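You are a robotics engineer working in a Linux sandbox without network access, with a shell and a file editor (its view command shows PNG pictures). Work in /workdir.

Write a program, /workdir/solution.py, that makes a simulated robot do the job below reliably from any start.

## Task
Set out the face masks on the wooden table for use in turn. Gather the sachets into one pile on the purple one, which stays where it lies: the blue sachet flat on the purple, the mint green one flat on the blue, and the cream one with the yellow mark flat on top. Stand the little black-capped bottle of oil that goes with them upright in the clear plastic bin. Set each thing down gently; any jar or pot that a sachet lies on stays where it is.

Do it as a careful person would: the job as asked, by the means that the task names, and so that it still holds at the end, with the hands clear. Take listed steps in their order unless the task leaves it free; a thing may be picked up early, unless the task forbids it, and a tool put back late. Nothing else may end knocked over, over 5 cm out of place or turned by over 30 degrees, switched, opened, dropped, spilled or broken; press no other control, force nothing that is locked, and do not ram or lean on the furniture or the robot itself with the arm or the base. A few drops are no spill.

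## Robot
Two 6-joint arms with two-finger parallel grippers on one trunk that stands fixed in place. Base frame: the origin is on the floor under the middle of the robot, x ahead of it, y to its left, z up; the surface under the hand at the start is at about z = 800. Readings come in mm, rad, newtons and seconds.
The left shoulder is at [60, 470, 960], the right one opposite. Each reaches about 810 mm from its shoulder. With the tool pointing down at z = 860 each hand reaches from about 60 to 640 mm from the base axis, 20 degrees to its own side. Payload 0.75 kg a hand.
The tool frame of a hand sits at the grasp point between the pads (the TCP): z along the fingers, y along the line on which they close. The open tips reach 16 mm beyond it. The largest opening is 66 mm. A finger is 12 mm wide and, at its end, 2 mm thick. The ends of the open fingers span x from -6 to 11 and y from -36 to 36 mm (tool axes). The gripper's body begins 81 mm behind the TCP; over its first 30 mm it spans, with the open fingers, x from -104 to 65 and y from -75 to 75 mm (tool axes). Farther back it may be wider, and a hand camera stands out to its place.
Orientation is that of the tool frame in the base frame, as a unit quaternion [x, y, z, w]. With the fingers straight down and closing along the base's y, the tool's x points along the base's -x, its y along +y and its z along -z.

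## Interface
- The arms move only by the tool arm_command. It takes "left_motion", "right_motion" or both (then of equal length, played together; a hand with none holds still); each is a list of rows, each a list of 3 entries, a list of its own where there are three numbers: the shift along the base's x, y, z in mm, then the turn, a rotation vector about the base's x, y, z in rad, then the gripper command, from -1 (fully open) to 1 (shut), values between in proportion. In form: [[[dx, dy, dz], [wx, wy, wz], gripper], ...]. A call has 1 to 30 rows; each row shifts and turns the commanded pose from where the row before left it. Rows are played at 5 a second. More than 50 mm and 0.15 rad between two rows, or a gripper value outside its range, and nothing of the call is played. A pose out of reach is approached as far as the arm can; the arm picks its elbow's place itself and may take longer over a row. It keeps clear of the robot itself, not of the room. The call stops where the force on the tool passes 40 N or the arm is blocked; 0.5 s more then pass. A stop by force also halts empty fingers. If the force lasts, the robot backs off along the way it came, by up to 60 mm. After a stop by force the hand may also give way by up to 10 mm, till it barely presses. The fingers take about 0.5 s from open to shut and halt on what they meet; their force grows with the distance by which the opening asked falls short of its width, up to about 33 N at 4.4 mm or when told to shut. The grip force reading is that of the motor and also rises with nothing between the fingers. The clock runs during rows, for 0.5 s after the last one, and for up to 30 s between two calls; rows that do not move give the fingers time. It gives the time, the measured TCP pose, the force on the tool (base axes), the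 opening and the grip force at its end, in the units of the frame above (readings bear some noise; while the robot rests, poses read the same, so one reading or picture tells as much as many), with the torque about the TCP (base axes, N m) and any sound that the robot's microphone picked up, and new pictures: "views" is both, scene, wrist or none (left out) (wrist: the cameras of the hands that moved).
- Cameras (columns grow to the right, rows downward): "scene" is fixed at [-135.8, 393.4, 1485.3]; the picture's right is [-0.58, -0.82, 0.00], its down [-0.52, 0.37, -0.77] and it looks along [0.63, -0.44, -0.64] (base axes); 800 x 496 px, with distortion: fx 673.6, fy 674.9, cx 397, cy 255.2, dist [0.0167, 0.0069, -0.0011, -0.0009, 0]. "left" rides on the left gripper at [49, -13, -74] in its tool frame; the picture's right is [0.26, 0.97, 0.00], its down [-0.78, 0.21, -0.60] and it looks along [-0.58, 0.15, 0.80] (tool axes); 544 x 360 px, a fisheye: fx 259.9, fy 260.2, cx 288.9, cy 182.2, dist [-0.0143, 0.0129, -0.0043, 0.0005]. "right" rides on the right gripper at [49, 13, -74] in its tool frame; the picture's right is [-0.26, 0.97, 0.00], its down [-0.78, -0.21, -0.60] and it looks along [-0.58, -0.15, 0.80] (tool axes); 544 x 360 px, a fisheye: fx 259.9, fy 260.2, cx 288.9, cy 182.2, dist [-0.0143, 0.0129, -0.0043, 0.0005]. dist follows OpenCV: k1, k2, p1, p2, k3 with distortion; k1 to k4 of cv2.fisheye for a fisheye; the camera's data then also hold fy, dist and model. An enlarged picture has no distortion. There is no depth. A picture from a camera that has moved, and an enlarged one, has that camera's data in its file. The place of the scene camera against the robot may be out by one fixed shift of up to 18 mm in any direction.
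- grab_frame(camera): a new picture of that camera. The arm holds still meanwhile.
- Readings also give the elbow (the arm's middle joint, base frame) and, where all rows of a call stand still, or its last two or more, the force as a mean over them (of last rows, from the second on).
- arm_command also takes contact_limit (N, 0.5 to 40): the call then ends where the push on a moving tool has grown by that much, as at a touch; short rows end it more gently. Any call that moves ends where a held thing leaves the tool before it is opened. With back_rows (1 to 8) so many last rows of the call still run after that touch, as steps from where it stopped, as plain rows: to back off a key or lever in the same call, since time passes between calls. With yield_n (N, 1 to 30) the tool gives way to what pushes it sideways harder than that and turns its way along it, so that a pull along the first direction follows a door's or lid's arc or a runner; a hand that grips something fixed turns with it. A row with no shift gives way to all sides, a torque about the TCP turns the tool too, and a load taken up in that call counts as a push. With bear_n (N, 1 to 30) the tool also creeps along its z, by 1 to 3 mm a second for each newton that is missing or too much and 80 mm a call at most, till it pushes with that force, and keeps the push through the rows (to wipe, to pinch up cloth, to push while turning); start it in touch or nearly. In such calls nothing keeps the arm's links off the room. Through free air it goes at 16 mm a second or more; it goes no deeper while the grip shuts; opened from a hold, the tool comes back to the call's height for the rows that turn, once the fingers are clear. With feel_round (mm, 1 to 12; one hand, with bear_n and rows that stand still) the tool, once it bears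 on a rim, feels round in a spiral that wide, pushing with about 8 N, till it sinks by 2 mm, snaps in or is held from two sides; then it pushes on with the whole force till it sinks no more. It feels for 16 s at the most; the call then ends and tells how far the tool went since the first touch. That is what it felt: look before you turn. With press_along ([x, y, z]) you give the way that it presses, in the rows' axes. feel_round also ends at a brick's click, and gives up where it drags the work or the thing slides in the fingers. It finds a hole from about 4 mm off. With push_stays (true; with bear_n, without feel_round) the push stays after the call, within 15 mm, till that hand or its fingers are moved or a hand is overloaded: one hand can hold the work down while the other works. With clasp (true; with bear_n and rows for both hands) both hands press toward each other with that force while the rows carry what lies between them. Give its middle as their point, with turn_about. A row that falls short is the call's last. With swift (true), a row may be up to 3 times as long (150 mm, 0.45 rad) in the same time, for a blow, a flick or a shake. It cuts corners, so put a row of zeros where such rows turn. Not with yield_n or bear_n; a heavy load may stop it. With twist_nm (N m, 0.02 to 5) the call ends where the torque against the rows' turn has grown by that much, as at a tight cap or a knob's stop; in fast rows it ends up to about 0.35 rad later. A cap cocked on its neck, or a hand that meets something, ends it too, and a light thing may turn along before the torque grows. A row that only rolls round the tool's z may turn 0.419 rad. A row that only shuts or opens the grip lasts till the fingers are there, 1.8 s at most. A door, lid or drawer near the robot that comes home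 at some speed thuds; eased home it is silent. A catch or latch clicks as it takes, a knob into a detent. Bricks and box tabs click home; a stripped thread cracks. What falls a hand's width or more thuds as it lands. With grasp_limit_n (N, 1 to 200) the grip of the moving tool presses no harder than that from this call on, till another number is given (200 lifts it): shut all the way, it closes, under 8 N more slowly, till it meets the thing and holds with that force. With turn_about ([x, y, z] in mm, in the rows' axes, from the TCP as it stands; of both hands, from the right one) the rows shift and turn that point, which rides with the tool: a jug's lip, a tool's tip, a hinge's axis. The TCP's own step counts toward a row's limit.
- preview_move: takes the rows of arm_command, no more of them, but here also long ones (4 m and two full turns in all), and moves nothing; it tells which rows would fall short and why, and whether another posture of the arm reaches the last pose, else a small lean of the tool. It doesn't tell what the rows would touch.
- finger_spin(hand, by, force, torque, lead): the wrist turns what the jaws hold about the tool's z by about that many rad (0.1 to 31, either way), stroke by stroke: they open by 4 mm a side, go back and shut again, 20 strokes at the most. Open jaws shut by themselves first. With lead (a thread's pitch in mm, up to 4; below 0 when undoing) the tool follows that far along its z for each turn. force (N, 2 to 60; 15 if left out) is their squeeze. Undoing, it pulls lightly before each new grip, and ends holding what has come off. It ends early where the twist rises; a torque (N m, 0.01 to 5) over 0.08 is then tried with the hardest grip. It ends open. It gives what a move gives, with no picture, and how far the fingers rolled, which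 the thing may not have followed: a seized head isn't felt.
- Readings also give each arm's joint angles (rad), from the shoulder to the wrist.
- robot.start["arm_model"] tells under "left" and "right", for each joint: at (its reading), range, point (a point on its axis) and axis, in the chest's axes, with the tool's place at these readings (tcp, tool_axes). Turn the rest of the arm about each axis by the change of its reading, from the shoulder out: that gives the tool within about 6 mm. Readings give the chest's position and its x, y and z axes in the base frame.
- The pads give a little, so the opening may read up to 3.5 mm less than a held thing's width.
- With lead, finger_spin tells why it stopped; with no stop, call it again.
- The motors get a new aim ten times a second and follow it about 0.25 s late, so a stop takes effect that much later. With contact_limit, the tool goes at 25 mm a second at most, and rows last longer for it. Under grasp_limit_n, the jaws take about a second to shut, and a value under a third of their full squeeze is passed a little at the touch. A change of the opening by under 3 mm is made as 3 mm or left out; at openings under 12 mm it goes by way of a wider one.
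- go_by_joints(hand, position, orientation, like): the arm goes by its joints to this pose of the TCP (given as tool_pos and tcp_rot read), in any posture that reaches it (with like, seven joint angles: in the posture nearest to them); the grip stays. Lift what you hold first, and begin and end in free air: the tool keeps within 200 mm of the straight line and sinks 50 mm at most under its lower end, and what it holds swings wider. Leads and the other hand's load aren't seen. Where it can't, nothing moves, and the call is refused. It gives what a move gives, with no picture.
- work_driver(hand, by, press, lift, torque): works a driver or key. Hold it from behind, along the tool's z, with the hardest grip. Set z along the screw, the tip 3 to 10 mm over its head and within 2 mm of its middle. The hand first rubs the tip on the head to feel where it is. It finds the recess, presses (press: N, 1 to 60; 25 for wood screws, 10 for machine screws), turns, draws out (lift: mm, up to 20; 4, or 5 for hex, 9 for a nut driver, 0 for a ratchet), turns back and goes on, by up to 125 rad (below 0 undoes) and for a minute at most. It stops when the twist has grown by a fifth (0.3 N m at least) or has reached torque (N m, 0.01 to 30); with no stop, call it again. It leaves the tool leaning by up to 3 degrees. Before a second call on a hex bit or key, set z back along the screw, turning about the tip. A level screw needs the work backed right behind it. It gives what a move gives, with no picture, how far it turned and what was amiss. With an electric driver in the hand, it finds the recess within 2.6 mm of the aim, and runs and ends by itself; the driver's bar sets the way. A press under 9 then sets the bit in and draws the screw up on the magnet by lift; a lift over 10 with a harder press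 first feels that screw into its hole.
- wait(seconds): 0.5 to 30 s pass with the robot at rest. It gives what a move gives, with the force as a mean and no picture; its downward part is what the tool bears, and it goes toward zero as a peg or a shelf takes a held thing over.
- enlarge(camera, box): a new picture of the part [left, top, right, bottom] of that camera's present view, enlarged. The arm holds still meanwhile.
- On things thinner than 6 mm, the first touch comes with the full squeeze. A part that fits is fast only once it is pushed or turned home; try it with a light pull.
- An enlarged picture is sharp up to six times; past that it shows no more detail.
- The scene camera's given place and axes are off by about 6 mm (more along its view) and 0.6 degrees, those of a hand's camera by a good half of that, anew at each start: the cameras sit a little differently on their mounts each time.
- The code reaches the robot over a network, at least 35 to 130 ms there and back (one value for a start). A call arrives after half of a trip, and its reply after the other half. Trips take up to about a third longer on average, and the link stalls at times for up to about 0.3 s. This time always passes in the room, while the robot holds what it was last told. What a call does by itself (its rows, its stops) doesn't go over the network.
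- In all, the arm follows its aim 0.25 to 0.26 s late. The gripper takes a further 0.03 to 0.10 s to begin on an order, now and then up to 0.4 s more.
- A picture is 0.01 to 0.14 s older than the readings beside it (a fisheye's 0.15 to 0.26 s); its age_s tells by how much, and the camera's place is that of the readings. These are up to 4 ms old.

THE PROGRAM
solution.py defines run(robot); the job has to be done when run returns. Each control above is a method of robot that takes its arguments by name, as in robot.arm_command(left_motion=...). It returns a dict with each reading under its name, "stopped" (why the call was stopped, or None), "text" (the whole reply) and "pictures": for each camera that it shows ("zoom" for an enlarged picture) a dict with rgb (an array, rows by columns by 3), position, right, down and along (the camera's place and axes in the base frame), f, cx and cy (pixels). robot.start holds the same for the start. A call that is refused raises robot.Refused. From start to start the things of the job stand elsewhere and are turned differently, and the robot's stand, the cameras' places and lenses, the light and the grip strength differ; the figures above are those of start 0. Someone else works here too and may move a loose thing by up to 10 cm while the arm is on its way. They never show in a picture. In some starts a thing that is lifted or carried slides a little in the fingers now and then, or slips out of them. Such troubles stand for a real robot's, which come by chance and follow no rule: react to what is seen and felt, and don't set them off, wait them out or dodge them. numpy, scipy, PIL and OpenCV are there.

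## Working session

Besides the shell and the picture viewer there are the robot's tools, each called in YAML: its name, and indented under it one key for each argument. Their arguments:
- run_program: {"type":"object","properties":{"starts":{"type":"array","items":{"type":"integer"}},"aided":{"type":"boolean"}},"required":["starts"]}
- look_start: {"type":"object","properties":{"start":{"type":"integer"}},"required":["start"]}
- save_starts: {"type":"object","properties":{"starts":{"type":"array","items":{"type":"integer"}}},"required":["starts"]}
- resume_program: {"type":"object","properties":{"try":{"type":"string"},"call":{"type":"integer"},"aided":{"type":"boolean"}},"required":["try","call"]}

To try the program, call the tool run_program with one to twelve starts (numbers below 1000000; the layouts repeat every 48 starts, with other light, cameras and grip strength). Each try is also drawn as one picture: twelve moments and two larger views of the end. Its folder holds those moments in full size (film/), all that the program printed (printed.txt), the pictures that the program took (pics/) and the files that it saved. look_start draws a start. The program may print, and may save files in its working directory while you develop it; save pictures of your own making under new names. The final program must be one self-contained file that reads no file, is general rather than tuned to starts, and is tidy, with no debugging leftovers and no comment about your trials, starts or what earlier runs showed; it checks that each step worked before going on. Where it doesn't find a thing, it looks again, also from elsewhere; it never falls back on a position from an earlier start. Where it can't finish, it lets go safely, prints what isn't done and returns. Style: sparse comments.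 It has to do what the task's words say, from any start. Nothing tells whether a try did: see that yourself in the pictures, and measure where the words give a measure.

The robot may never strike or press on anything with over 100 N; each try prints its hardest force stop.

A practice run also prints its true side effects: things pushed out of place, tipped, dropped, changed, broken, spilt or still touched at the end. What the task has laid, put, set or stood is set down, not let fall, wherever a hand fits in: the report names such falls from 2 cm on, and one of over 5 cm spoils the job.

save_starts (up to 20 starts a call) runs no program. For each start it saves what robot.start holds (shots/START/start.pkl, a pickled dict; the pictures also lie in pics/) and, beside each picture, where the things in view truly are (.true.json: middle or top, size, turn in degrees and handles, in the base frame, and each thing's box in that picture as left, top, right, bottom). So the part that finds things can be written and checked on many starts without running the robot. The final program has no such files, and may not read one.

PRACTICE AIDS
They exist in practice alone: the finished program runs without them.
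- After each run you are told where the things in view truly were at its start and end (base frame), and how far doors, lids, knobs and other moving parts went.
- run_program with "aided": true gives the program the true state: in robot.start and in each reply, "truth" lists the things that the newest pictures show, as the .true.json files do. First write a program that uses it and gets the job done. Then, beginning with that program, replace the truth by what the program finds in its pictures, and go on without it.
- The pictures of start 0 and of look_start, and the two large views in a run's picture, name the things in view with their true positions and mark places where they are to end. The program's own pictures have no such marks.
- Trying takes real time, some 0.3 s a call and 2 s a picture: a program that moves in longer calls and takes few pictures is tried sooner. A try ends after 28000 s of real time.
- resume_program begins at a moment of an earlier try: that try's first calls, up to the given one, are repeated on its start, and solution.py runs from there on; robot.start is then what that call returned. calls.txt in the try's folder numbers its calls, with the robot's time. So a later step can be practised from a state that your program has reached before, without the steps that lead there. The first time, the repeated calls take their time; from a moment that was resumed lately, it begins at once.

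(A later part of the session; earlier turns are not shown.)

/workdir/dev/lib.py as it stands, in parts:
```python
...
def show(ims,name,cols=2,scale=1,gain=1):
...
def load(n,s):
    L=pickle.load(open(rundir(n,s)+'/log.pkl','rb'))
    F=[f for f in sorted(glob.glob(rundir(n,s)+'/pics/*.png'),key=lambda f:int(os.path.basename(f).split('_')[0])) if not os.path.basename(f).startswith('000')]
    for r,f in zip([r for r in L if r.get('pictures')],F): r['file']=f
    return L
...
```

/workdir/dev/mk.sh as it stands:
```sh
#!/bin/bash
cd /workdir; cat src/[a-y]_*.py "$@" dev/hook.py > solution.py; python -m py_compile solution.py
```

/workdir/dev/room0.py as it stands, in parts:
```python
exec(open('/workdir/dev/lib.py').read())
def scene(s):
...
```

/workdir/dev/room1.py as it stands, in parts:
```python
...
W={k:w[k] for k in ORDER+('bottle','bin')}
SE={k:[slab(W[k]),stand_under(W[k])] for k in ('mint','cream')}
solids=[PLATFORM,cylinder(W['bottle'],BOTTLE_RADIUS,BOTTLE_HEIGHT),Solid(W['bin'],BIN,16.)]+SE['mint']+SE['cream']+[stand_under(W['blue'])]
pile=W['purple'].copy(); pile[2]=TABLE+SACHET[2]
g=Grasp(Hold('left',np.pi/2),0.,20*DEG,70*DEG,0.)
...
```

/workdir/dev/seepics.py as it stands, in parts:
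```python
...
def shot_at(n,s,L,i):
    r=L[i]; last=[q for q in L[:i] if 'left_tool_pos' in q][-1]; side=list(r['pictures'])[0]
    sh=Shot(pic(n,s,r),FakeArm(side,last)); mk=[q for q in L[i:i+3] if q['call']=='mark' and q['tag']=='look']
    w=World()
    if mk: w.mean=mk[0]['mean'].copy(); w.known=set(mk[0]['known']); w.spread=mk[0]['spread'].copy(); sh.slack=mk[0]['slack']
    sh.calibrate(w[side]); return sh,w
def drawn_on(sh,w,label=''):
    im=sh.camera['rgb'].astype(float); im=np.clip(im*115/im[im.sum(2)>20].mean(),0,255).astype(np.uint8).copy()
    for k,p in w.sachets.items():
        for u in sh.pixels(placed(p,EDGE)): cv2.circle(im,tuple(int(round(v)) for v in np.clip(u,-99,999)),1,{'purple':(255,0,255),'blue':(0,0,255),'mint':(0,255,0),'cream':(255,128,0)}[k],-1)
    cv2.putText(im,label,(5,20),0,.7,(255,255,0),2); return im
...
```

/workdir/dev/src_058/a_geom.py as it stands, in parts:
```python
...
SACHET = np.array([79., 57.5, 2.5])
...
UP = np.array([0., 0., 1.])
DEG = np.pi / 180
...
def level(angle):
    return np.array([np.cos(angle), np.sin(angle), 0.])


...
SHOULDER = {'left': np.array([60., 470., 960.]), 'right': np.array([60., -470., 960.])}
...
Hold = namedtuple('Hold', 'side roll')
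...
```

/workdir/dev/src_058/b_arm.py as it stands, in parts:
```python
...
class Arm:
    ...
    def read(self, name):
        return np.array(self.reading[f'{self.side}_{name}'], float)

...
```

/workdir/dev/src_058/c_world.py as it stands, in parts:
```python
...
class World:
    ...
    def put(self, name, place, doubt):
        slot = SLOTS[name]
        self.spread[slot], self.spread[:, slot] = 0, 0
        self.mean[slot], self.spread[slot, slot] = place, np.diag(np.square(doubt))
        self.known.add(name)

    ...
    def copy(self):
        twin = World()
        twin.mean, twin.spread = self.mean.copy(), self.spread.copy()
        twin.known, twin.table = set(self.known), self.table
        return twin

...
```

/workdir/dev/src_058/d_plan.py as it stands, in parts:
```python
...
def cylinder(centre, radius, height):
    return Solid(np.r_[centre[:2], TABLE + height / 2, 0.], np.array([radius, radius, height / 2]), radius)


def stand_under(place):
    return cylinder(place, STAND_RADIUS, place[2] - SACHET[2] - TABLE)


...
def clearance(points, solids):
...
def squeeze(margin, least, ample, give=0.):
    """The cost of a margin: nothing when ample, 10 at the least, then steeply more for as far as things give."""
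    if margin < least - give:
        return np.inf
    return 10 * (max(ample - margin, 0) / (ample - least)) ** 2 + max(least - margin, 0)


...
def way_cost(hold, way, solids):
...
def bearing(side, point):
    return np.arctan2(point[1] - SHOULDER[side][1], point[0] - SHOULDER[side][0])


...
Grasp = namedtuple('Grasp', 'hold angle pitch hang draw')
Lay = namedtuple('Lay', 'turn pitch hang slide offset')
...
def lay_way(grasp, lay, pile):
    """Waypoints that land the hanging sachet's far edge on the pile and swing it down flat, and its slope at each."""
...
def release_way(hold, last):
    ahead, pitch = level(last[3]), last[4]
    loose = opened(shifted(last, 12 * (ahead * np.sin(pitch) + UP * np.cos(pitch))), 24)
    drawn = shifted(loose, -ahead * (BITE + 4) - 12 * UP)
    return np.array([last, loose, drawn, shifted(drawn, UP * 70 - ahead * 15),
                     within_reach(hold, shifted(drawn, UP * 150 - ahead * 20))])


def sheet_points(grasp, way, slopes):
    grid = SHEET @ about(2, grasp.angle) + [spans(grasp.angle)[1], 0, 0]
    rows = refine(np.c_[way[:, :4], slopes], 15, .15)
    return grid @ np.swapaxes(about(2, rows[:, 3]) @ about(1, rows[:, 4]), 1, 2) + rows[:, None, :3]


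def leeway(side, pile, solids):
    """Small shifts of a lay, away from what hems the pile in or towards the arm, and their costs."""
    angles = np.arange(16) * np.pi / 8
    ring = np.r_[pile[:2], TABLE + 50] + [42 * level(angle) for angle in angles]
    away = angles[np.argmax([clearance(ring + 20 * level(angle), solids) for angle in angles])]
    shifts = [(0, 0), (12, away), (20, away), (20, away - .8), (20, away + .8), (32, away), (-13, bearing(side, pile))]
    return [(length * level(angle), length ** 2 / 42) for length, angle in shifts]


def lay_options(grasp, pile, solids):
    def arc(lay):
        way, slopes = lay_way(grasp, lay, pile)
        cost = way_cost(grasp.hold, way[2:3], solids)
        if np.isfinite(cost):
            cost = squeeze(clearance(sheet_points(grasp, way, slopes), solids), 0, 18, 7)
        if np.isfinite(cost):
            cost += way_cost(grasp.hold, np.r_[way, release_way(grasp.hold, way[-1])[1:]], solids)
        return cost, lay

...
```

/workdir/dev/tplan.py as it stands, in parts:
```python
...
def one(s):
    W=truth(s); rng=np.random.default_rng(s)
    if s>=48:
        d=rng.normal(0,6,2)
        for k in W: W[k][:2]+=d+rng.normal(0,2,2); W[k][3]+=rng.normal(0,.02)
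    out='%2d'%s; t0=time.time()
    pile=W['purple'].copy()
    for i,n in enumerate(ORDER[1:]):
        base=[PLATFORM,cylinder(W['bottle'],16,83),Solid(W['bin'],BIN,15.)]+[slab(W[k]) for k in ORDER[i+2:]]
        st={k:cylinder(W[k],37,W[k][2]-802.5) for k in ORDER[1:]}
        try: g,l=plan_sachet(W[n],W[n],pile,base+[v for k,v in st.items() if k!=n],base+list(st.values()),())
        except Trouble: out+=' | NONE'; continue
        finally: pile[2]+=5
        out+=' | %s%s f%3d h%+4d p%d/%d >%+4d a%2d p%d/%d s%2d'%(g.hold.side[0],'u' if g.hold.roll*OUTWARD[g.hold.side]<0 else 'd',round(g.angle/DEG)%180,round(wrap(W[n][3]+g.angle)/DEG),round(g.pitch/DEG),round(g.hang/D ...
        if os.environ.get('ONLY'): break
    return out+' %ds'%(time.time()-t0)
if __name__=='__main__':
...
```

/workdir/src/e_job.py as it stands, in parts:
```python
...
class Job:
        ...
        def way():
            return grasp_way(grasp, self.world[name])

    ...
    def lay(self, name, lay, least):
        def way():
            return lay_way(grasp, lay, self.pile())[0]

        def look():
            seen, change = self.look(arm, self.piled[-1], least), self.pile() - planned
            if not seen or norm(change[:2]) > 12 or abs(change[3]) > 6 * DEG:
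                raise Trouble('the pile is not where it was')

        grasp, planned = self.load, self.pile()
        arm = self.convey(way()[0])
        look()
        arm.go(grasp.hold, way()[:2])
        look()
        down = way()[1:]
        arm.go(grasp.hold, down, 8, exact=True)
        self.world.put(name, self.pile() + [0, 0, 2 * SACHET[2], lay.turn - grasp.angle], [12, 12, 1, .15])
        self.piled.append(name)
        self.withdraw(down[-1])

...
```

View /workdir/view/a.png

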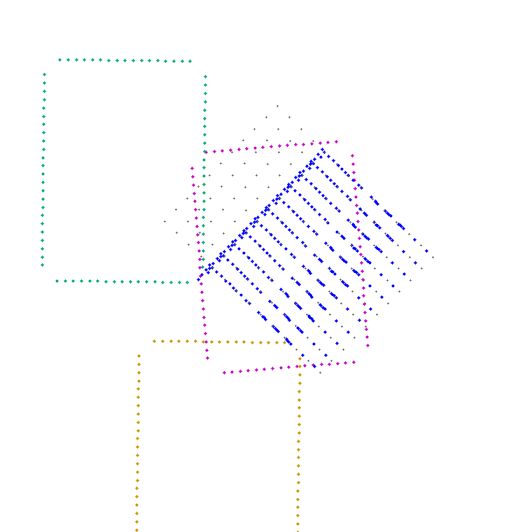

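```bash
cd /workdir && cat > dev/room2.py <<'E'
exec(open('/workdir/dev/room1.py').read().split("g=Grasp")[0])
from multiprocessing import Pool
def one(a):
    roll,ang=a; g=Grasp(Hold('left',roll*np.pi/2),ang*DEG,20*DEG,70*DEG,0.); R=[]
    for h,ln,dr,sl,pt in product(range(-10,71,8),(14,20,26,32),(-100,-80,-60,-40,-20),(0,20,45),(57,67)):
        l=Lay(h*DEG-pile[3],pt*DEG,68*DEG,sl,ln*level(dr*DEG)); way,s=lay_way(g,l,pile)
        c1=clearance(sheet_points(g,way[1:3],s[1:3]),solids)
        if c1<6: continue
        c2=clearance(sheet_points(g,way[2:],s[2:]),solids)
        if c2<0: continue
        c=way_cost(g.hold,np.r_[way,release_way(g.hold,way[-1])[1:]],solids)
        if np.isfinite(c): R.append((roll,ang,h,ln,dr,sl,pt,round(c1),round(c2),round(c)))
    return R
with Pool(2) as p: R=sum(p.map(one,[(1,0),(-1,0),(-1,90),(-1,102),(-1,78),(1,90),(1,14),(1,166)],1),[])
for ln in (14,20,26,32):
    Q=sorted([r for r in R if r[3]==ln],key=lambda r:r[9]+squeeze(r[7],6,18)+squeeze(r[8],0,18))
    print(ln,len(Q),Q[:5])
E
time OMP_NUM_THREADS=1 python dev/room2.py | tail -4
```

```text
14 0 []
20 0 []
26 4 [(1, 0, 46, 26, -60, 45, 67, 12, 5, 16), (1, 0, 46, 26, -60, 45, 57, 12, 5, 17), (1, 0, 46, 26, -80, 45, 67, 20, 2, 23), (1, 0, 46, 26, -80, 45, 57, 19, 1, 24)]
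32 12 [(1, 0, 46, 32, -80, 45, 67, 22, 6, 16), (1, 14, 14, 32, -20, 45, 67, 10, 4, 11), (1, 0, 46, 32, -80, 45, 57, 23, 6, 19), (1, 14, 14, 32, -20, 45, 57, 10, 5, 17), (1, 166, 46, 32, -80, 45, 67, 12, 3, 18)]
real	0m5.202s
user	0m9.380s
sys	0m0.054s
```

```bash
cd /workdir && cp -r src dev/src_067 && python - <<'E'
s=open('dev/tplan.py').read()
s=s.replace("        if os.environ.get('ONLY')","        wy,sl=lay_way(g,l,pile-[0,0,5,0]); so=base+list(st.values()); out+=' d%d/%d'%(clearance(sheet_points(g,wy[:3],sl[:3]),so),clearance(sheet_points(g,wy[2:],sl[2:]),so))\n        if os.environ.get('ONLY')").replace("+' %ds'%(time.time()-t0)","").replace("cylinder(W[k],37,W[k][2]-802.5)","stand_under(W[k])")
open('dev/tplan.py','w').write(s)
E
export OMP_NUM_THREADS=1 OPENBLAS_NUM_THREADS=1; time python dev/tplan.py > /tmp/old.txt
python - <<'E'
p='/workdir/src/d_plan.py'; s=open(p).read()
old='''    shifts = [(0, 0), (12, away), (20, away), (20, away - .8), (20, away + .8), (32, away), (-13, bearing(side, pile))]
'''
new='''    shifts = [*product((0, 12, 20, 26, 32), [away]), (20, away - .8), (20, away + .8), (-13, bearing(side, pile))]
'''
assert old in s; s=s.replace(old,new)
old='''            cost = squeeze(clearance(sheet_points(grasp, way, slopes), solids), 0, 18, 7)
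'''
new='''            # A corner that catches on the way down turns the sachet in the fingers, so that part needs more room.
            cost = max(squeeze(clearance(sheet_points(grasp, way[part], slopes[part]), solids), least, 18, least + 7)
                       for part, least in ((np.s_[:3], 6), (np.s_[2:], 0)))
'''
assert old in s; s=s.replace(old,new); open(p,'w').write(s)
E
time python dev/tplan.py > /tmp/new.txt
python - <<'E'
import re
O=open('/tmp/old.txt').read().splitlines(); N=open('/tmp/new.txt').read().splitlines()
for o,n in zip(O,N):
    a,b=o.split('|'),n.split('|')
    for i in (1,2,3):
        k=lambda t: re.sub(r' c\d+','',t).strip()
        tight=int(re.search(r' d(-?\d+)/',b[i]).group(1))<12 if 'NONE' not in b[i] else True
        if k(a[i])!=k(b[i]) or tight: print(a[0],i,a[i].strip(),' ==> ',b[i].strip() if k(a[i])!=k(b[i]) else 'same')
E
```

```text
Still running in the background as job /tmp/bash_jobs.1000/1e89effa9869 (pid 14805).
real	6m29.520s
user	12m39.574s
sys	0m0.178s
```

```bash
cd /workdir && python - <<'E'
exec(open('/workdir/dev/lib.py').read())
def pics(d): return sorted([f for f in glob.glob(d+'/pics/*.png') if not os.path.basename(f).startswith('000')],key=lambda f:int(os.path.basename(f).split('_')[0]))
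F=pics('runs/068_start500'); print([os.path.basename(f)[:-4] for f in F]); ims=[]
for f in F[11:31]:
    im=cv2.imread(f)[:,:,::-1].astype(float); im=np.clip(im*115/im.mean(),0,255).astype(np.uint8)[:270,70:470].copy()
    cv2.putText(im,os.path.basename(f)[:-4],(4,22),0,.8,(255,255,0),2); ims.append(im)
show(ims,'a',cols=5,scale=.75)
E
```

```text
['007_left', '011_left', '015_left', '020_right', '024_right', '028_right', '032_right', '037_left', '042_right', '046_right', '049_right', '070_right', '074_right', '078_right', '091_right', '096_left', '100_left', '104_left', '119_left', '123_left', '126_left', '137_left', '140_left', '144_left', '147_left', '152_left', '167_left', '171_left', '174_left', '184_left', '189_right', '192_right', '195_right', '198_right', '202_right', '205_right', '214_right', '237_right']
```

View /workdir/view/a.png

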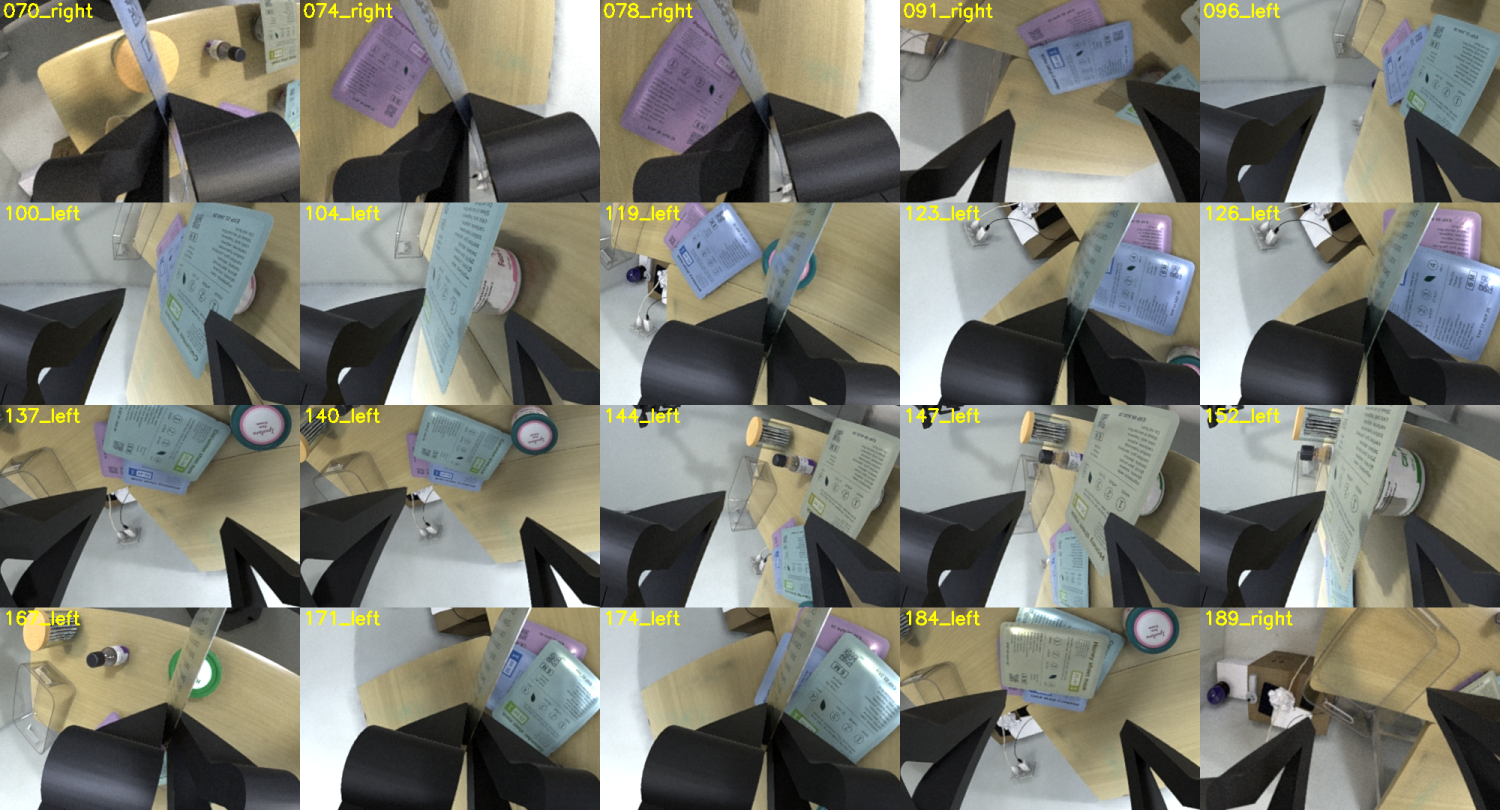

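```bash
cat /tmp/bash_jobs.1000/1e89effa9869/stdout; cat /tmp/bash_jobs.1000/1e89effa9869/stderr | grep real
```

```text
 0  1 lu f102 h -78 p20/70 >  +6 a78 p67/68 s 0 c71 o32 d4/-4  ==>  ld f  0 h  +0 p20/70 > +46 a40 p57/68 s45 c69 o26 d13/2
 0  2 lu f102 h -78 p20/70 > -74 a 2 p57/68 s 0 c33 o20 d50/-3  ==>  lu f114 h -66 p20/70 > -64 a 4 p47/48 s 0 c30 o26 d50/4
 2  1 lu f102 h -78 p20/70 >  +6 a83 p67/68 s 0 c31 o12 d11/8  ==>  lu f102 h -78 p20/70 >  +6 a83 p67/68 s20 c31 o12 d13/10
 5  1 ru f 90 h +90 p20/70 > +37 a41 p47/48 s 0 c11 d11/11  ==>  same
 6  1 ld f  0 h  +0 p20/70 > +39 a46 p57/58 s 0 c28 o12 d11/11  ==>  same
real	6m29.520s
real	6m29.079s
```

```bash
cd /workdir && dev/mk.sh dev/spy.py && awk 'length>120{print FILENAME": "FNR}' src/*.py; echo built
```

```text
built
```

run_program:
  starts: [0,480,528,576,624,672,720,530]
  aided: true

```text
start 0: the program ran to its end; ended at 319 s after 173 calls; force stops 0; side effects: none; picture: runs/070_start0/film.png
truly, at the start (base frame, mm): oil dropper bottle middle [400.0, 64.0, 840.0], turned -90.0 degrees; face mask sachet middle [370.0, -76.0, 897.0], turned -90.0 degrees; face mask sachet middle [520.0, 162.0, 802.0], turned 96.0 degrees; face mask sachet middle [580.0, 274.0, 855.0], turned -90.0 degrees; face mask sachet middle [380.0, 204.0, 855.0], turned -90.0 degrees; cotton bud pot middle [370.0, -76.0, 847.0], turned -90.0 degrees; lid middle [400.0, 64.0, 874.0], turned -90.0 degrees; clear organiser bin middle [521.0, -115.0, 837.0], turned -176.0 degrees; clay mask jar middle [380.0, 204.0, 825.0], turned -90.0 degrees
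truly, at the end (base frame, mm): oil dropper bottle middle [524.0, -116.0, 843.0], turned -131.0 degrees; clear organiser bin top [521.0, -115.0, 803.0], turned -176.0 degrees; face mask sachet middle [531.0, 135.0, 807.0]; face mask sachet middle [520.0, 162.0, 802.0], turned 96.0 degrees; face mask sachet middle [545.0, 152.0, 811.0]; face mask sachet middle [516.0, 157.0, 815.0]; lid middle [380.0, 204.0, 848.0], turned -90.0 degrees
views 5
bl ld f0 p20 w1.4/2 Tnan >+46 p57/68 s45 o26 (0 0 t-1) 
mi lu f114 p20 w2.0/3 w1.4/1 >-65 p38/39 s0 o26 (-13 -23 t3) 
cr lu f102 p20 w2.0/2 w1.8/1 >-74 p38/68 s0 <mi0.48 w0.03?114><mi0.45 w0.03?117>(-3 -6 t-5) 
bottle r p72 w31.0 w30.4 dz-1 Done: the sachets are piled and the bottle stands in the bin.
M248

start 480: the program ran to its end; ended at 327 s after 175 calls; force stops 0; side effects: none; picture: runs/070_start480/film.png
truly, at the start (base frame, mm): oil dropper bottle middle [400.0, 64.0, 840.0], turned -90.0 degrees; clear organiser bin top [521.0, -115.0, 803.0], turned -176.0 degrees; face mask sachet middle [370.0, -76.0, 897.0], turned -90.0 degrees; face mask sachet middle [520.0, 162.0, 802.0], turned 96.0 degrees; face mask sachet middle [580.0, 274.0, 855.0], turned -90.0 degrees; face mask sachet middle [380.0, 204.0, 855.0], turned -90.0 degrees; cotton bud pot middle [370.0, -76.0, 847.0], turned -90.0 degrees; lid middle [400.0, 64.0, 874.0], turned -90.0 degrees; clay mask jar middle [380.0, 204.0, 825.0], turned -90.0 degrees; clear organiser bin middle [521.0, -115.0, 837.0], turned -176.0 degrees
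truly, at the end (base frame, mm): oil dropper bottle middle [520.0, -112.0, 843.0], turned -135.0 degrees; clear organiser bin top [521.0, -115.0, 803.0], turned -176.0 degrees; face mask sachet middle [529.0, 141.0, 807.0]; face mask sachet middle [520.0, 162.0, 802.0], turned 96.0 degrees; face mask sachet middle [548.0, 147.0, 810.0]; face mask sachet middle [537.0, 160.0, 815.0]; lid middle [380.0, 204.0, 848.0], turned -90.0 degrees
truly, parts that move: dial turns from 0 (shut) to 355 (open) degrees: 0 at the start, 0 to 0 on the way, 0 at the end
views 5
bl ld f0 p20 w1.7/1 Tnan >+46 p57/68 s45 o26 (3 4 t1) 
mi lu f114 p20 w2.1/3 w2.1/0 >-65 p38/39 s0 o26 (-4 -25 t-3) 
cr lu f102 p20 w1.9/3 w2.1/0 >-75 p38/68 s0 (-5 5 t8) 
bottle r p72 w31.0 w30.8 dz-1 Done: the sachets are piled and the bottle stands in the bin.
M252

start 528: the program ran to its end; ended at 312 s after 175 calls; force stops 0; side effects: none; picture: runs/070_start528/film.png
truly, at the start (base frame, mm): oil dropper bottle middle [400.0, 64.0, 840.0], turned -90.0 degrees; clear organiser bin top [521.0, -115.0, 803.0], turned -176.0 degrees; face mask sachet middle [370.0, -76.0, 897.0], turned -90.0 degrees; face mask sachet middle [520.0, 162.0, 802.0], turned 96.0 degrees; face mask sachet middle [580.0, 274.0, 855.0], turned -90.0 degrees; face mask sachet middle [380.0, 204.0, 855.0], turned -90.0 degrees; cotton bud pot middle [370.0, -76.0, 847.0], turned -90.0 degrees; lid middle [400.0, 64.0, 874.0], turned -90.0 degrees; clear organiser bin middle [521.0, -115.0, 837.0], turned -176.0 degrees; clay mask jar middle [380.0, 204.0, 825.0], turned -90.0 degrees; face cream jar middle [580.0, 274.0, 825.0], turned -90.0 degrees
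truly, at the end (base frame, mm): oil dropper bottle middle [520.0, -114.0, 843.0], turned -140.0 degrees; clear organiser bin top [521.0, -115.0, 803.0], turned -176.0 degrees; face mask sachet middle [534.0, 133.0, 806.0]; face mask sachet middle [520.0, 162.0, 802.0], turned 96.0 degrees; face mask sachet middle [561.0, 149.0, 810.0]; face mask sachet middle [510.0, 147.0, 814.0]; lid middle [380.0, 204.0, 848.0], turned -90.0 degrees
views 5
bl ld f0 p20 w2.2/0 Tnan >+46 p57/68 s45 o26 (0 2 t1) 
mi lu f114 p20 w1.3/1 w1.3/0 >-64 p38/39 s0 o26 (0 -34 t17) 
cr lu f102 p20 w0.9/25 w1.6/1 >-75 p38/68 s0 <mi0.41 w0.05?115><mi0.44 w0.04?118>(-2 -10 t-3) 
bottle r p72 w30.1 w30.1 dz-0 Done: the sachets are piled and the bottle stands in the bin.
M246

start 576: the program ran to its end; ended at 327 s after 183 calls; force stops 0; side effects: none; picture: runs/070_start576/film.png
truly, at the start (base frame, mm): oil dropper bottle middle [400.0, 64.0, 840.0], turned -90.0 degrees; clear organiser bin top [521.0, -115.0, 803.0], turned -176.0 degrees; face mask sachet middle [370.0, -76.0, 897.0], turned -90.0 degrees; face mask sachet middle [520.0, 162.0, 802.0], turned 96.0 degrees; face mask sachet middle [580.0, 274.0, 855.0], turned -90.0 degrees; face mask sachet middle [380.0, 204.0, 855.0], turned -90.0 degrees; cotton bud pot middle [370.0, -76.0, 847.0], turned -90.0 degrees; lid middle [400.0, 64.0, 874.0], turned -90.0 degrees; clear organiser bin middle [521.0, -115.0, 837.0], turned -176.0 degrees; clay mask jar middle [380.0, 204.0, 825.0], turned -90.0 degrees
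truly, at the end (base frame, mm): oil dropper bottle middle [527.0, -117.0, 843.0], turned -139.0 degrees; clear organiser bin top [521.0, -115.0, 803.0], turned -176.0 degrees; face mask sachet middle [542.0, 130.0, 806.0]; face mask sachet middle [520.0, 162.0, 802.0], turned 96.0 degrees; face mask sachet middle [541.0, 141.0, 810.0]; face mask sachet middle [528.0, 153.0, 814.0]; lid middle [380.0, 204.0, 848.0], turned -90.0 degrees
truly, parts that move: dial turns from 0 (shut) to 355 (open) degrees: 0 at the start, 0 to 0 on the way, 0 at the end
views 5
bl lu f102 p20 w1.8/0 w1.7/1 >+6 p67/68 s0 o32 (8 -1 t9) 
mi lu f114 p20 w1.8/0 w2.0/0 >-74 p47/48 s0 o12 (1 -1 t10) 
cr lu f102 p20 w2.0/2 w2.0/1 >-74 p38/68 s0 (-3 -2 t2) 
bottle r p72 w30.9 w30.9 dz-5 Done: the sachets are piled and the bottle stands in the bin.
M253

start 624: the program ran to its end; ended at 312 s after 176 calls; force stops 0; side effects: none; picture: runs/070_start624/film.png
truly, at the start (base frame, mm): oil dropper bottle middle [400.0, 64.0, 840.0], turned -90.0 degrees; clear organiser bin top [521.0, -115.0, 803.0], turned -176.0 degrees; face mask sachet middle [370.0, -76.0, 897.0], turned -90.0 degrees; face mask sachet middle [520.0, 162.0, 802.0], turned 95.0 degrees; face mask sachet middle [580.0, 274.0, 855.0], turned -90.0 degrees; face mask sachet middle [380.0, 204.0, 855.0], turned -90.0 degrees; clay mask jar middle [380.0, 204.0, 825.0], turned -90.0 degrees; lid middle [400.0, 64.0, 874.0], turned -90.0 degrees; cotton bud pot middle [370.0, -76.0, 847.0], turned -90.0 degrees; clear organiser bin middle [521.0, -115.0, 837.0], turned -176.0 degrees
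truly, at the end (base frame, mm): oil dropper bottle middle [521.0, -115.0, 843.0], turned -140.0 degrees; clear organiser bin top [521.0, -115.0, 803.0], turned -176.0 degrees; face mask sachet middle [537.0, 140.0, 806.0]; face mask sachet middle [520.0, 162.0, 802.0], turned 95.0 degrees; face mask sachet middle [550.0, 153.0, 810.0]; face mask sachet middle [537.0, 161.0, 815.0]; lid middle [380.0, 204.0, 848.0], turned -90.0 degrees
views 5
bl ld f0 p20 w1.6/1 Tnan >+46 p57/68 s45 o26 (7 -2 t0) 
mi lu f114 p20 w1.6/1 w1.2/1 >-64 p38/39 s0 o20 (-9 -17 t8) 
cr lu f102 p20 w2.0/1 w2.0/1 >-74 p38/68 s0 (-2 3 t7) 
bottle r p72 w30.8 w30.8 dz-1 Done: the sachets are piled and the bottle stands in the bin.
M250

start 672: the program ran to its end; ended at 311 s after 181 calls; force stops 0; side effects: none; picture: runs/070_start672/film.png
truly, at the start (base frame, mm): oil dropper bottle middle [400.0, 64.0, 840.0], turned -90.0 degrees; clear organiser bin top [521.0, -115.0, 803.0], turned -176.0 degrees; face mask sachet middle [370.0, -76.0, 897.0], turned -90.0 degrees; face mask sachet middle [520.0, 162.0, 802.0], turned 96.0 degrees; face mask sachet middle [580.0, 274.0, 855.0], turned -90.0 degrees; face mask sachet middle [380.0, 204.0, 855.0], turned -90.0 degrees; cotton bud pot middle [370.0, -76.0, 847.0], turned -90.0 degrees; lid middle [400.0, 64.0, 874.0], turned -90.0 degrees; clay mask jar middle [380.0, 204.0, 825.0], turned -90.0 degrees; clear organiser bin middle [521.0, -115.0, 837.0], turned -176.0 degrees; face cream jar middle [580.0, 274.0, 825.0], turned -90.0 degrees
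truly, at the end (base frame, mm): oil dropper bottle middle [520.0, -114.0, 843.0], turned -140.0 degrees; clear organiser bin top [521.0, -115.0, 803.0], turned -176.0 degrees; face mask sachet middle [521.0, 126.0, 806.0]; face mask sachet middle [520.0, 162.0, 802.0], turned 96.0 degrees; face mask sachet middle [538.0, 139.0, 811.0]; face mask sachet middle [513.0, 151.0, 815.0]; lid middle [380.0, 204.0, 848.0], turned -90.0 degrees; clay mask jar middle [380.0, 204.0, 825.0], turned -90.0 degrees
truly, parts that move: dial turns from 0 (shut) to 355 (open) degrees: 0 at the start, 0 to 0 on the way, 0 at the end
views 5
bl ld f0 p20 w1.9/3 Tnan >+46 p57/68 s45 o26 (-12 0 t2) 
mi lu f114 p20 w1.7/0 w1.3/1 >-75 p47/48 s0 o20 (-9 -19 t5) 
cr lu f102 p20 w1.3/1 w1.3/1 >-75 p38/68 s0 <mi0.46 w0.08?119><mi0.44 w0.05?122>(-1 -6 t3) 
bottle r p72 w31.0 w31.0 dz-1 Done: the sachets are piled and the bottle stands in the bin.
M252

start 720: the program ran to its end; ended at 315 s after 179 calls; force stops 0; side effects: none; picture: runs/070_start720/film.png
truly, at the start (base frame, mm): oil dropper bottle middle [400.0, 64.0, 840.0], turned -90.0 degrees; clear organiser bin top [521.0, -115.0, 803.0], turned -176.0 degrees; face mask sachet middle [370.0, -76.0, 897.0], turned -90.0 degrees; face mask sachet middle [520.0, 162.0, 802.0], turned 96.0 degrees; face mask sachet middle [580.0, 274.0, 855.0], turned -90.0 degrees; face mask sachet middle [380.0, 204.0, 855.0], turned -90.0 degrees; cotton bud pot middle [370.0, -76.0, 847.0], turned -90.0 degrees; clay mask jar middle [380.0, 204.0, 825.0], turned -90.0 degrees; lid middle [400.0, 64.0, 874.0], turned -90.0 degrees; clear organiser bin middle [521.0, -115.0, 837.0], turned -176.0 degrees
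truly, at the end (base frame, mm): oil dropper bottle middle [523.0, -110.0, 843.0], turned -140.0 degrees; clear organiser bin top [521.0, -115.0, 803.0], turned -176.0 degrees; face mask sachet middle [541.0, 130.0, 806.0]; face mask sachet middle [520.0, 162.0, 802.0], turned 96.0 degrees; face mask sachet middle [540.0, 153.0, 811.0]; face mask sachet middle [527.0, 165.0, 815.0]; lid middle [380.0, 200.0, 848.0], turned -90.0 degrees
views 5
bl lu f102 p20 w1.4/1 w1.4/2 >+6 p67/68 s0 o32 (8 0 t12) 
mi lu f114 p20 w2.0/1 w1.4/1 >-75 p47/48 s0 o12 (-1 -1 t-5) 
cr lu f102 p20 w1.7/0 w1.7/1 >-75 p47/68 s0 (-6 -2 t8) 
bottle r p72 w30.9 w30.9 dz-0 Done: the sachets are piled and the bottle stands in the bin.
M247

start 530: the program ran to its end; ended at 303 s after 171 calls; force stops 0; side effects: none; picture: runs/070_start530/film.png
truly, at the start (base frame, mm): oil dropper bottle middle [400.0, 64.0, 840.0], turned -90.0 degrees; clear organiser bin top [530.0, -126.0, 803.0], turned 0.0 degrees; face mask sachet middle [370.0, -76.0, 897.0], turned -90.0 degrees; face mask sachet middle [552.0, 138.0, 802.0], turned 91.0 degrees; face mask sachet middle [580.0, 274.0, 855.0], turned -90.0 degrees; face mask sachet middle [380.0, 204.0, 855.0], turned -90.0 degrees; cotton bud pot middle [370.0, -76.0, 847.0], turned -90.0 degrees; lid middle [400.0, 64.0, 874.0], turned -90.0 degrees; clay mask jar middle [380.0, 204.0, 825.0], turned -90.0 degrees; clear organiser bin middle [530.0, -126.0, 837.0], turned 0.0 degrees; face cream jar middle [580.0, 274.0, 825.0], turned -90.0 degrees
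truly, at the end (base frame, mm): oil dropper bottle middle [521.0, -125.0, 843.0], turned -151.0 degrees; clear organiser bin top [530.0, -126.0, 803.0], turned 0.0 degrees; face mask sachet middle [539.0, 138.0, 807.0]; face mask sachet middle [552.0, 138.0, 802.0], turned 91.0 degrees; face mask sachet middle [554.0, 141.0, 811.0]; face mask sachet middle [549.0, 146.0, 815.0]; lid middle [380.0, 204.0, 848.0], turned -90.0 degrees; dial middle [-50.0, -720.0, 868.0], turned to 0.0 degrees (shut 0.0, open 355.0)
truly, parts that move: dial turns from 0 (shut) to 355 (open) degrees: 0 at the start, 0 to 0 on the way, 0 at the end
views 5
bl ld f0 p20 w1.4/0 Tnan >+6 p57/58 s0 (-15 7 t2) 
mi lu f114 p20 w2.0/0 w1.9/1 >-64 p57/58 s0 o12 (-3 -3 t6) 
cr lu f102 p20 w2.0/2 w2.0/1 >-63 p38/39 s0 (-9 -1 t2) 
bottle r p72 Setback: the right arm stopped: stopped in row 7 (right hand): the held thing left the tool; the commanded pose is now the measured one
@149 w18.4 dz45 Done: the sachets are piled and the bottle stands in the bin.
M251
```

```bash
cd /workdir && cp dev/final_067.py solution.py
```

```text
(no output)
```

```bash
cd /workdir && python - <<'E'
exec(open('/workdir/dev/seepics.py').read().split("if __name__")[0])
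ims=[]
for s in (528,0):
    L=load(70,s); k=[i for i,r in enumerate(L) if r['call']=='mark' and r['tag']=='laid' and r['name']=='mint'][0]
    I=[i for i,r in enumerate(L) if r.get('file') and list(r['pictures'])[0] in SHOULDER]
    J=[i for i in I if i<k][-2:]+[i for i in I if i>k][4:6]
    for i in J:
        sh,w=shot_at(70,s,L,i); print(s,L[i]['n'],{n:(w[n]*[1,1,1,1/DEG]).round().tolist() for n in ('blue','mint')})
        ims.append(drawn_on(sh,w,'%d:%d'%(s,L[i]['n']))[:260,90:470])
show(ims,'a',cols=4)
E
```

```text
528 80 {'blue': [526.0, 140.0, 807.0, 48.0], 'mint': [577.0, 275.0, 857.0, -0.0]}
528 87 {'blue': [526.0, 141.0, 807.0, 48.0], 'mint': [517.0, 137.0, 812.0, -341.0]}
528 115 {'blue': [526.0, 140.0, 808.0, 47.0], 'mint': [517.0, 137.0, 811.0, -341.0]}
528 118 {'blue': [526.0, 140.0, 808.0, 47.0], 'mint': [517.0, 137.0, 811.0, -341.0]}
0 82 {'blue': [527.0, 137.0, 807.0, 45.0], 'mint': [577.0, 274.0, 856.0, -0.0]}
0 89 {'blue': [527.0, 137.0, 807.0, 45.0], 'mint': [522.0, 151.0, 812.0, -356.0]}
0 114 {'blue': [527.0, 136.0, 807.0, 45.0], 'mint': [522.0, 151.0, 812.0, -356.0]}
0 117 {'blue': [527.0, 136.0, 807.0, 45.0], 'mint': [522.0, 150.0, 812.0, -356.0]}
```

View /workdir/view/a.png

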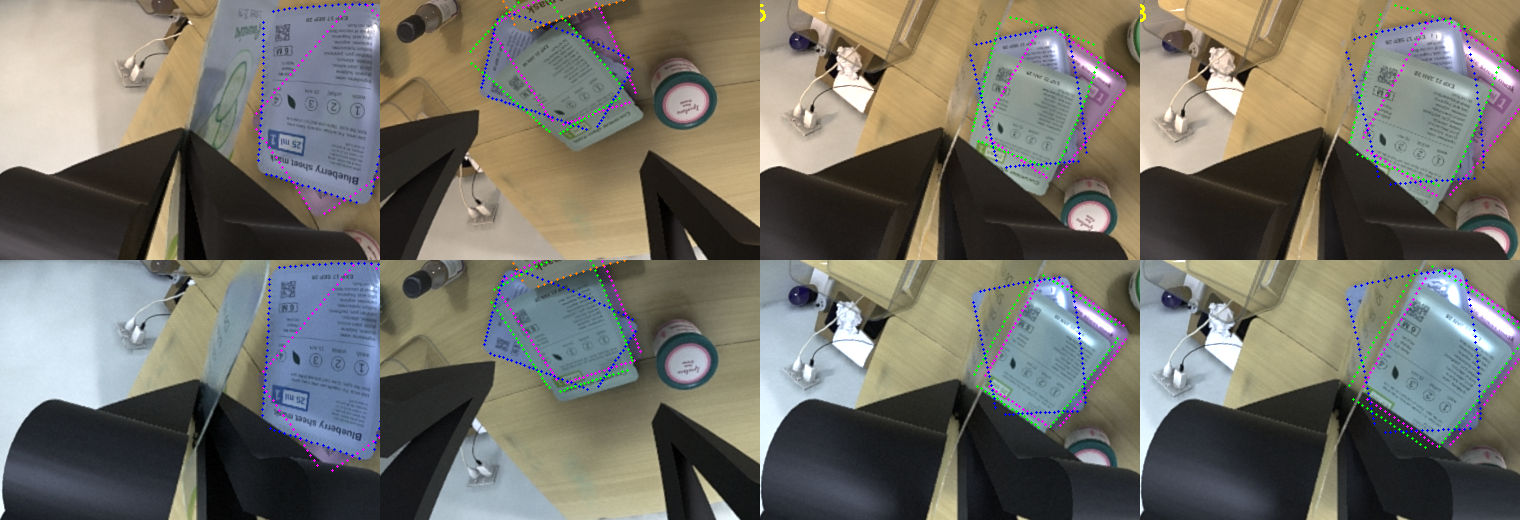

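```bash
cd /workdir && python - <<'E'
p='/workdir/src/e_job.py'; s=open(p).read()
old='''        self.world.put(name, self.pile() + [0, 0, 2 * SACHET[2], lay.turn - grasp.angle], [12, 12, 1, .15])
'''
new='''        laid = self.pile() + np.r_[lay.offset + 2 * SACHET[2] * UP, lay.turn - grasp.angle]
        self.world.put(name, laid, [12, 12, 1, .15])
'''
assert old in s; open(p,'w').write(s.replace(old,new))
E
dev/mk.sh dev/spy.py && awk 'length>120{print FILENAME": "FNR}' src/*.py; diff -r dev/src_067 src
```

```text
diff -r dev/src_067/d_plan.py src/d_plan.py
236c236
<     shifts = [(0, 0), (12, away), (20, away), (20, away - .8), (20, away + .8), (32, away), (-13, bearing(side, pile))]
---
>     shifts = [*product((0, 12, 20, 26, 32), [away]), (20, away - .8), (20, away + .8), (-13, bearing(side, pile))]
245c245,247
<             cost = squeeze(clearance(sheet_points(grasp, way, slopes), solids), 0, 18, 7)
---
>             # A corner that catches on the way down turns the sachet in the fingers, so that part needs more room.
>             cost = max(squeeze(clearance(sheet_points(grasp, way[part], slopes[part]), solids), least, 18, least + 7)
>                        for part, least in ((np.s_[:3], 6), (np.s_[2:], 0)))
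diff -r dev/src_067/e_job.py src/e_job.py
296c296,297
<         self.world.put(name, self.pile() + [0, 0, 2 * SACHET[2], lay.turn - grasp.angle], [12, 12, 1, .15])
---
>         laid = self.pile() + np.r_[lay.offset + 2 * SACHET[2] * UP, lay.turn - grasp.angle]
>         self.world.put(name, laid, [12, 12, 1, .15])
```

run_program:
  starts: [0,528,672,768]
  aided: true

```text
start 0: the program ran to its end; ended at 322 s after 173 calls; force stops 0; side effects: none; picture: runs/071_start0/film.png
truly, at the start (base frame, mm): oil dropper bottle middle [400.0, 64.0, 840.0], turned -90.0 degrees; face mask sachet middle [370.0, -76.0, 897.0], turned -90.0 degrees; face mask sachet middle [520.0, 162.0, 802.0], turned 96.0 degrees; face mask sachet middle [580.0, 274.0, 855.0], turned -90.0 degrees; face mask sachet middle [380.0, 204.0, 855.0], turned -90.0 degrees; cotton bud pot middle [370.0, -76.0, 847.0], turned -90.0 degrees; lid middle [400.0, 64.0, 874.0], turned -90.0 degrees; clear organiser bin middle [521.0, -115.0, 837.0], turned -176.0 degrees; clay mask jar middle [380.0, 204.0, 825.0], turned -90.0 degrees
truly, at the end (base frame, mm): oil dropper bottle middle [527.0, -115.0, 843.0], turned -132.0 degrees; clear organiser bin top [521.0, -115.0, 803.0], turned -176.0 degrees; face mask sachet middle [530.0, 134.0, 806.0]; face mask sachet middle [520.0, 162.0, 802.0], turned 96.0 degrees; face mask sachet middle [545.0, 147.0, 810.0]; face mask sachet middle [535.0, 159.0, 815.0]; lid middle [380.0, 204.0, 848.0], turned -90.0 degrees
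views 5
bl ld f0 p20 w1.4/1 Tnan >+46 p57/68 s45 o26 (-2 0 t0) 
mi lu f114 p20 w2.0/3 w1.3/0 >-65 p38/39 s0 o26 (-2 -6 t-4) 
cr lu f102 p20 w2.0/1 w1.7/1 >-74 p47/68 s0 (-4 4 t5) 
bottle r p72 w30.8 w30.4 dz16 Done: the sachets are piled and the bottle stands in the bin.
M252

start 528: the program ran to its end; ended at 321 s after 180 calls; force stops 0; side effects: none; picture: runs/071_start528/film.png
truly, at the start (base frame, mm): oil dropper bottle middle [400.0, 64.0, 840.0], turned -90.0 degrees; clear organiser bin top [521.0, -115.0, 803.0], turned -176.0 degrees; face mask sachet middle [370.0, -76.0, 897.0], turned -90.0 degrees; face mask sachet middle [520.0, 162.0, 802.0], turned 96.0 degrees; face mask sachet middle [580.0, 274.0, 855.0], turned -90.0 degrees; face mask sachet middle [380.0, 204.0, 855.0], turned -90.0 degrees; cotton bud pot middle [370.0, -76.0, 847.0], turned -90.0 degrees; lid middle [400.0, 64.0, 874.0], turned -90.0 degrees; clear organiser bin middle [521.0, -115.0, 837.0], turned -176.0 degrees; clay mask jar middle [380.0, 204.0, 825.0], turned -90.0 degrees; face cream jar middle [580.0, 274.0, 825.0], turned -90.0 degrees
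truly, at the end (base frame, mm): oil dropper bottle middle [524.0, -112.0, 843.0], turned -140.0 degrees; clear organiser bin top [521.0, -115.0, 803.0], turned -176.0 degrees; face mask sachet middle [530.0, 136.0, 807.0]; face mask sachet middle [520.0, 162.0, 802.0], turned 96.0 degrees; face mask sachet middle [547.0, 154.0, 810.0]; face mask sachet middle [525.0, 150.0, 815.0]; lid middle [380.0, 204.0, 848.0], turned -90.0 degrees
views 5
bl ld f0 p20 w1.6/2 Tnan >+46 p57/68 s45 o26 (-1 -1 t-1) 
mi lu f114 p20 w1.9/2 w1.9/1 >-65 p38/39 s0 o26 (-6 -1 t7) 
cr lu f102 p20 w1.5/1 w1.5/1 >-74 p47/68 s0 (5 -10 t-7) 
bottle r p72 w31.0 w31.0 dz2 Done: the sachets are piled and the bottle stands in the bin.
M247

start 672: the program ran to its end; ended at 309 s after 171 calls; force stops 0; side effects: none; picture: runs/071_start672/film.png
truly, at the start (base frame, mm): oil dropper bottle middle [400.0, 64.0, 840.0], turned -90.0 degrees; clear organiser bin top [521.0, -115.0, 803.0], turned -176.0 degrees; face mask sachet middle [370.0, -76.0, 897.0], turned -90.0 degrees; face mask sachet middle [520.0, 162.0, 802.0], turned 96.0 degrees; face mask sachet middle [580.0, 274.0, 855.0], turned -90.0 degrees; face mask sachet middle [380.0, 204.0, 855.0], turned -90.0 degrees; cotton bud pot middle [370.0, -76.0, 847.0], turned -90.0 degrees; lid middle [400.0, 64.0, 874.0], turned -90.0 degrees; clay mask jar middle [380.0, 204.0, 825.0], turned -90.0 degrees; clear organiser bin middle [521.0, -115.0, 837.0], turned -176.0 degrees; face cream jar middle [580.0, 274.0, 825.0], turned -90.0 degrees
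truly, at the end (base frame, mm): oil dropper bottle middle [527.0, -114.0, 843.0], turned -130.0 degrees; clear organiser bin top [521.0, -115.0, 803.0], turned -176.0 degrees; face mask sachet middle [530.0, 136.0, 806.0]; face mask sachet middle [520.0, 162.0, 802.0], turned 96.0 degrees; face mask sachet middle [548.0, 155.0, 810.0]; face mask sachet middle [536.0, 165.0, 815.0]; lid middle [380.0, 204.0, 848.0], turned -90.0 degrees
truly, parts that move: dial turns from 0 (shut) to 355 (open) degrees: 0 at the start, 0 to 0 on the way, 0 at the end
views 5
bl ld f0 p20 w1.9/2 Tnan >+46 p57/68 s45 o26 (-1 1 t2) 
mi lu f114 p20 w1.9/1 w1.3/1 >-65 p38/39 s0 o26 (-7 -1 t4) 
cr lu f102 p20 w2.1/3 w1.5/1 >-74 p47/68 s0 (-6 4 t8) 
bottle r p72 w30.2 w30.2 dz1 Done: the sachets are piled and the bottle stands in the bin.
M250

start 768: the program ran to its end; ended at 308 s after 179 calls; force stops 0; side effects: none; picture: runs/071_start768/film.png
truly, at the start (base frame, mm): oil dropper bottle middle [400.0, 64.0, 840.0], turned -90.0 degrees; clear organiser bin top [521.0, -115.0, 803.0], turned -176.0 degrees; face mask sachet middle [370.0, -76.0, 897.0], turned -90.0 degrees; face mask sachet middle [520.0, 162.0, 802.0], turned 95.0 degrees; face mask sachet middle [580.0, 274.0, 855.0], turned -90.0 degrees; face mask sachet middle [380.0, 204.0, 855.0], turned -90.0 degrees; cotton bud pot middle [370.0, -76.0, 847.0], turned -90.0 degrees; lid middle [400.0, 64.0, 874.0], turned -90.0 degrees; clay mask jar middle [380.0, 204.0, 825.0], turned -90.0 degrees; clear organiser bin middle [521.0, -115.0, 837.0], turned -176.0 degrees; face cream jar middle [580.0, 274.0, 825.0], turned -90.0 degrees
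truly, at the end (base frame, mm): oil dropper bottle middle [530.0, -114.0, 843.0], turned -140.0 degrees; clear organiser bin top [521.0, -115.0, 803.0], turned -176.0 degrees; face mask sachet middle [531.0, 144.0, 807.0]; face mask sachet middle [520.0, 162.0, 802.0], turned 95.0 degrees; face mask sachet middle [541.0, 143.0, 811.0]; face mask sachet middle [532.0, 158.0, 815.0]; lid middle [380.0, 203.0, 848.0], turned -90.0 degrees
views 5
bl ld f0 p20 w1.3/0 Tnan >+46 p57/68 s45 o26 (5 4 t2) 
mi lu f114 p20 w2.0/3 w1.5/1 >-64 p38/39 s0 o26 (3 -13 t-7) 
cr lu f102 p20 w2.0/1 w2.0/0 >-74 p47/68 s0 (-5 2 t9) 
bottle r p72 w30.8 w30.8 dz0 Done: the sachets are piled and the bottle stands in the bin.
M250
```

```bash
cd /workdir && cp dev/final_067.py solution.py
```

```text
(no output)
```

```bash
cd /workdir && cat src/[a-y]_*.py > solution.py && python -m py_compile solution.py && cp solution.py dev/final_072.py && md5sum solution.py; grep -nE "TAP|_spy|truth|pickle|open\(" solution.py; for s in 816 548 534 537 538 539 540 549 555 562 564 571; do ls -d runs/*_start$s 2>/dev/null; done; echo checked
```

```text
2a0c78e94bf75def553234fb0f46463b  solution.py
checked
```

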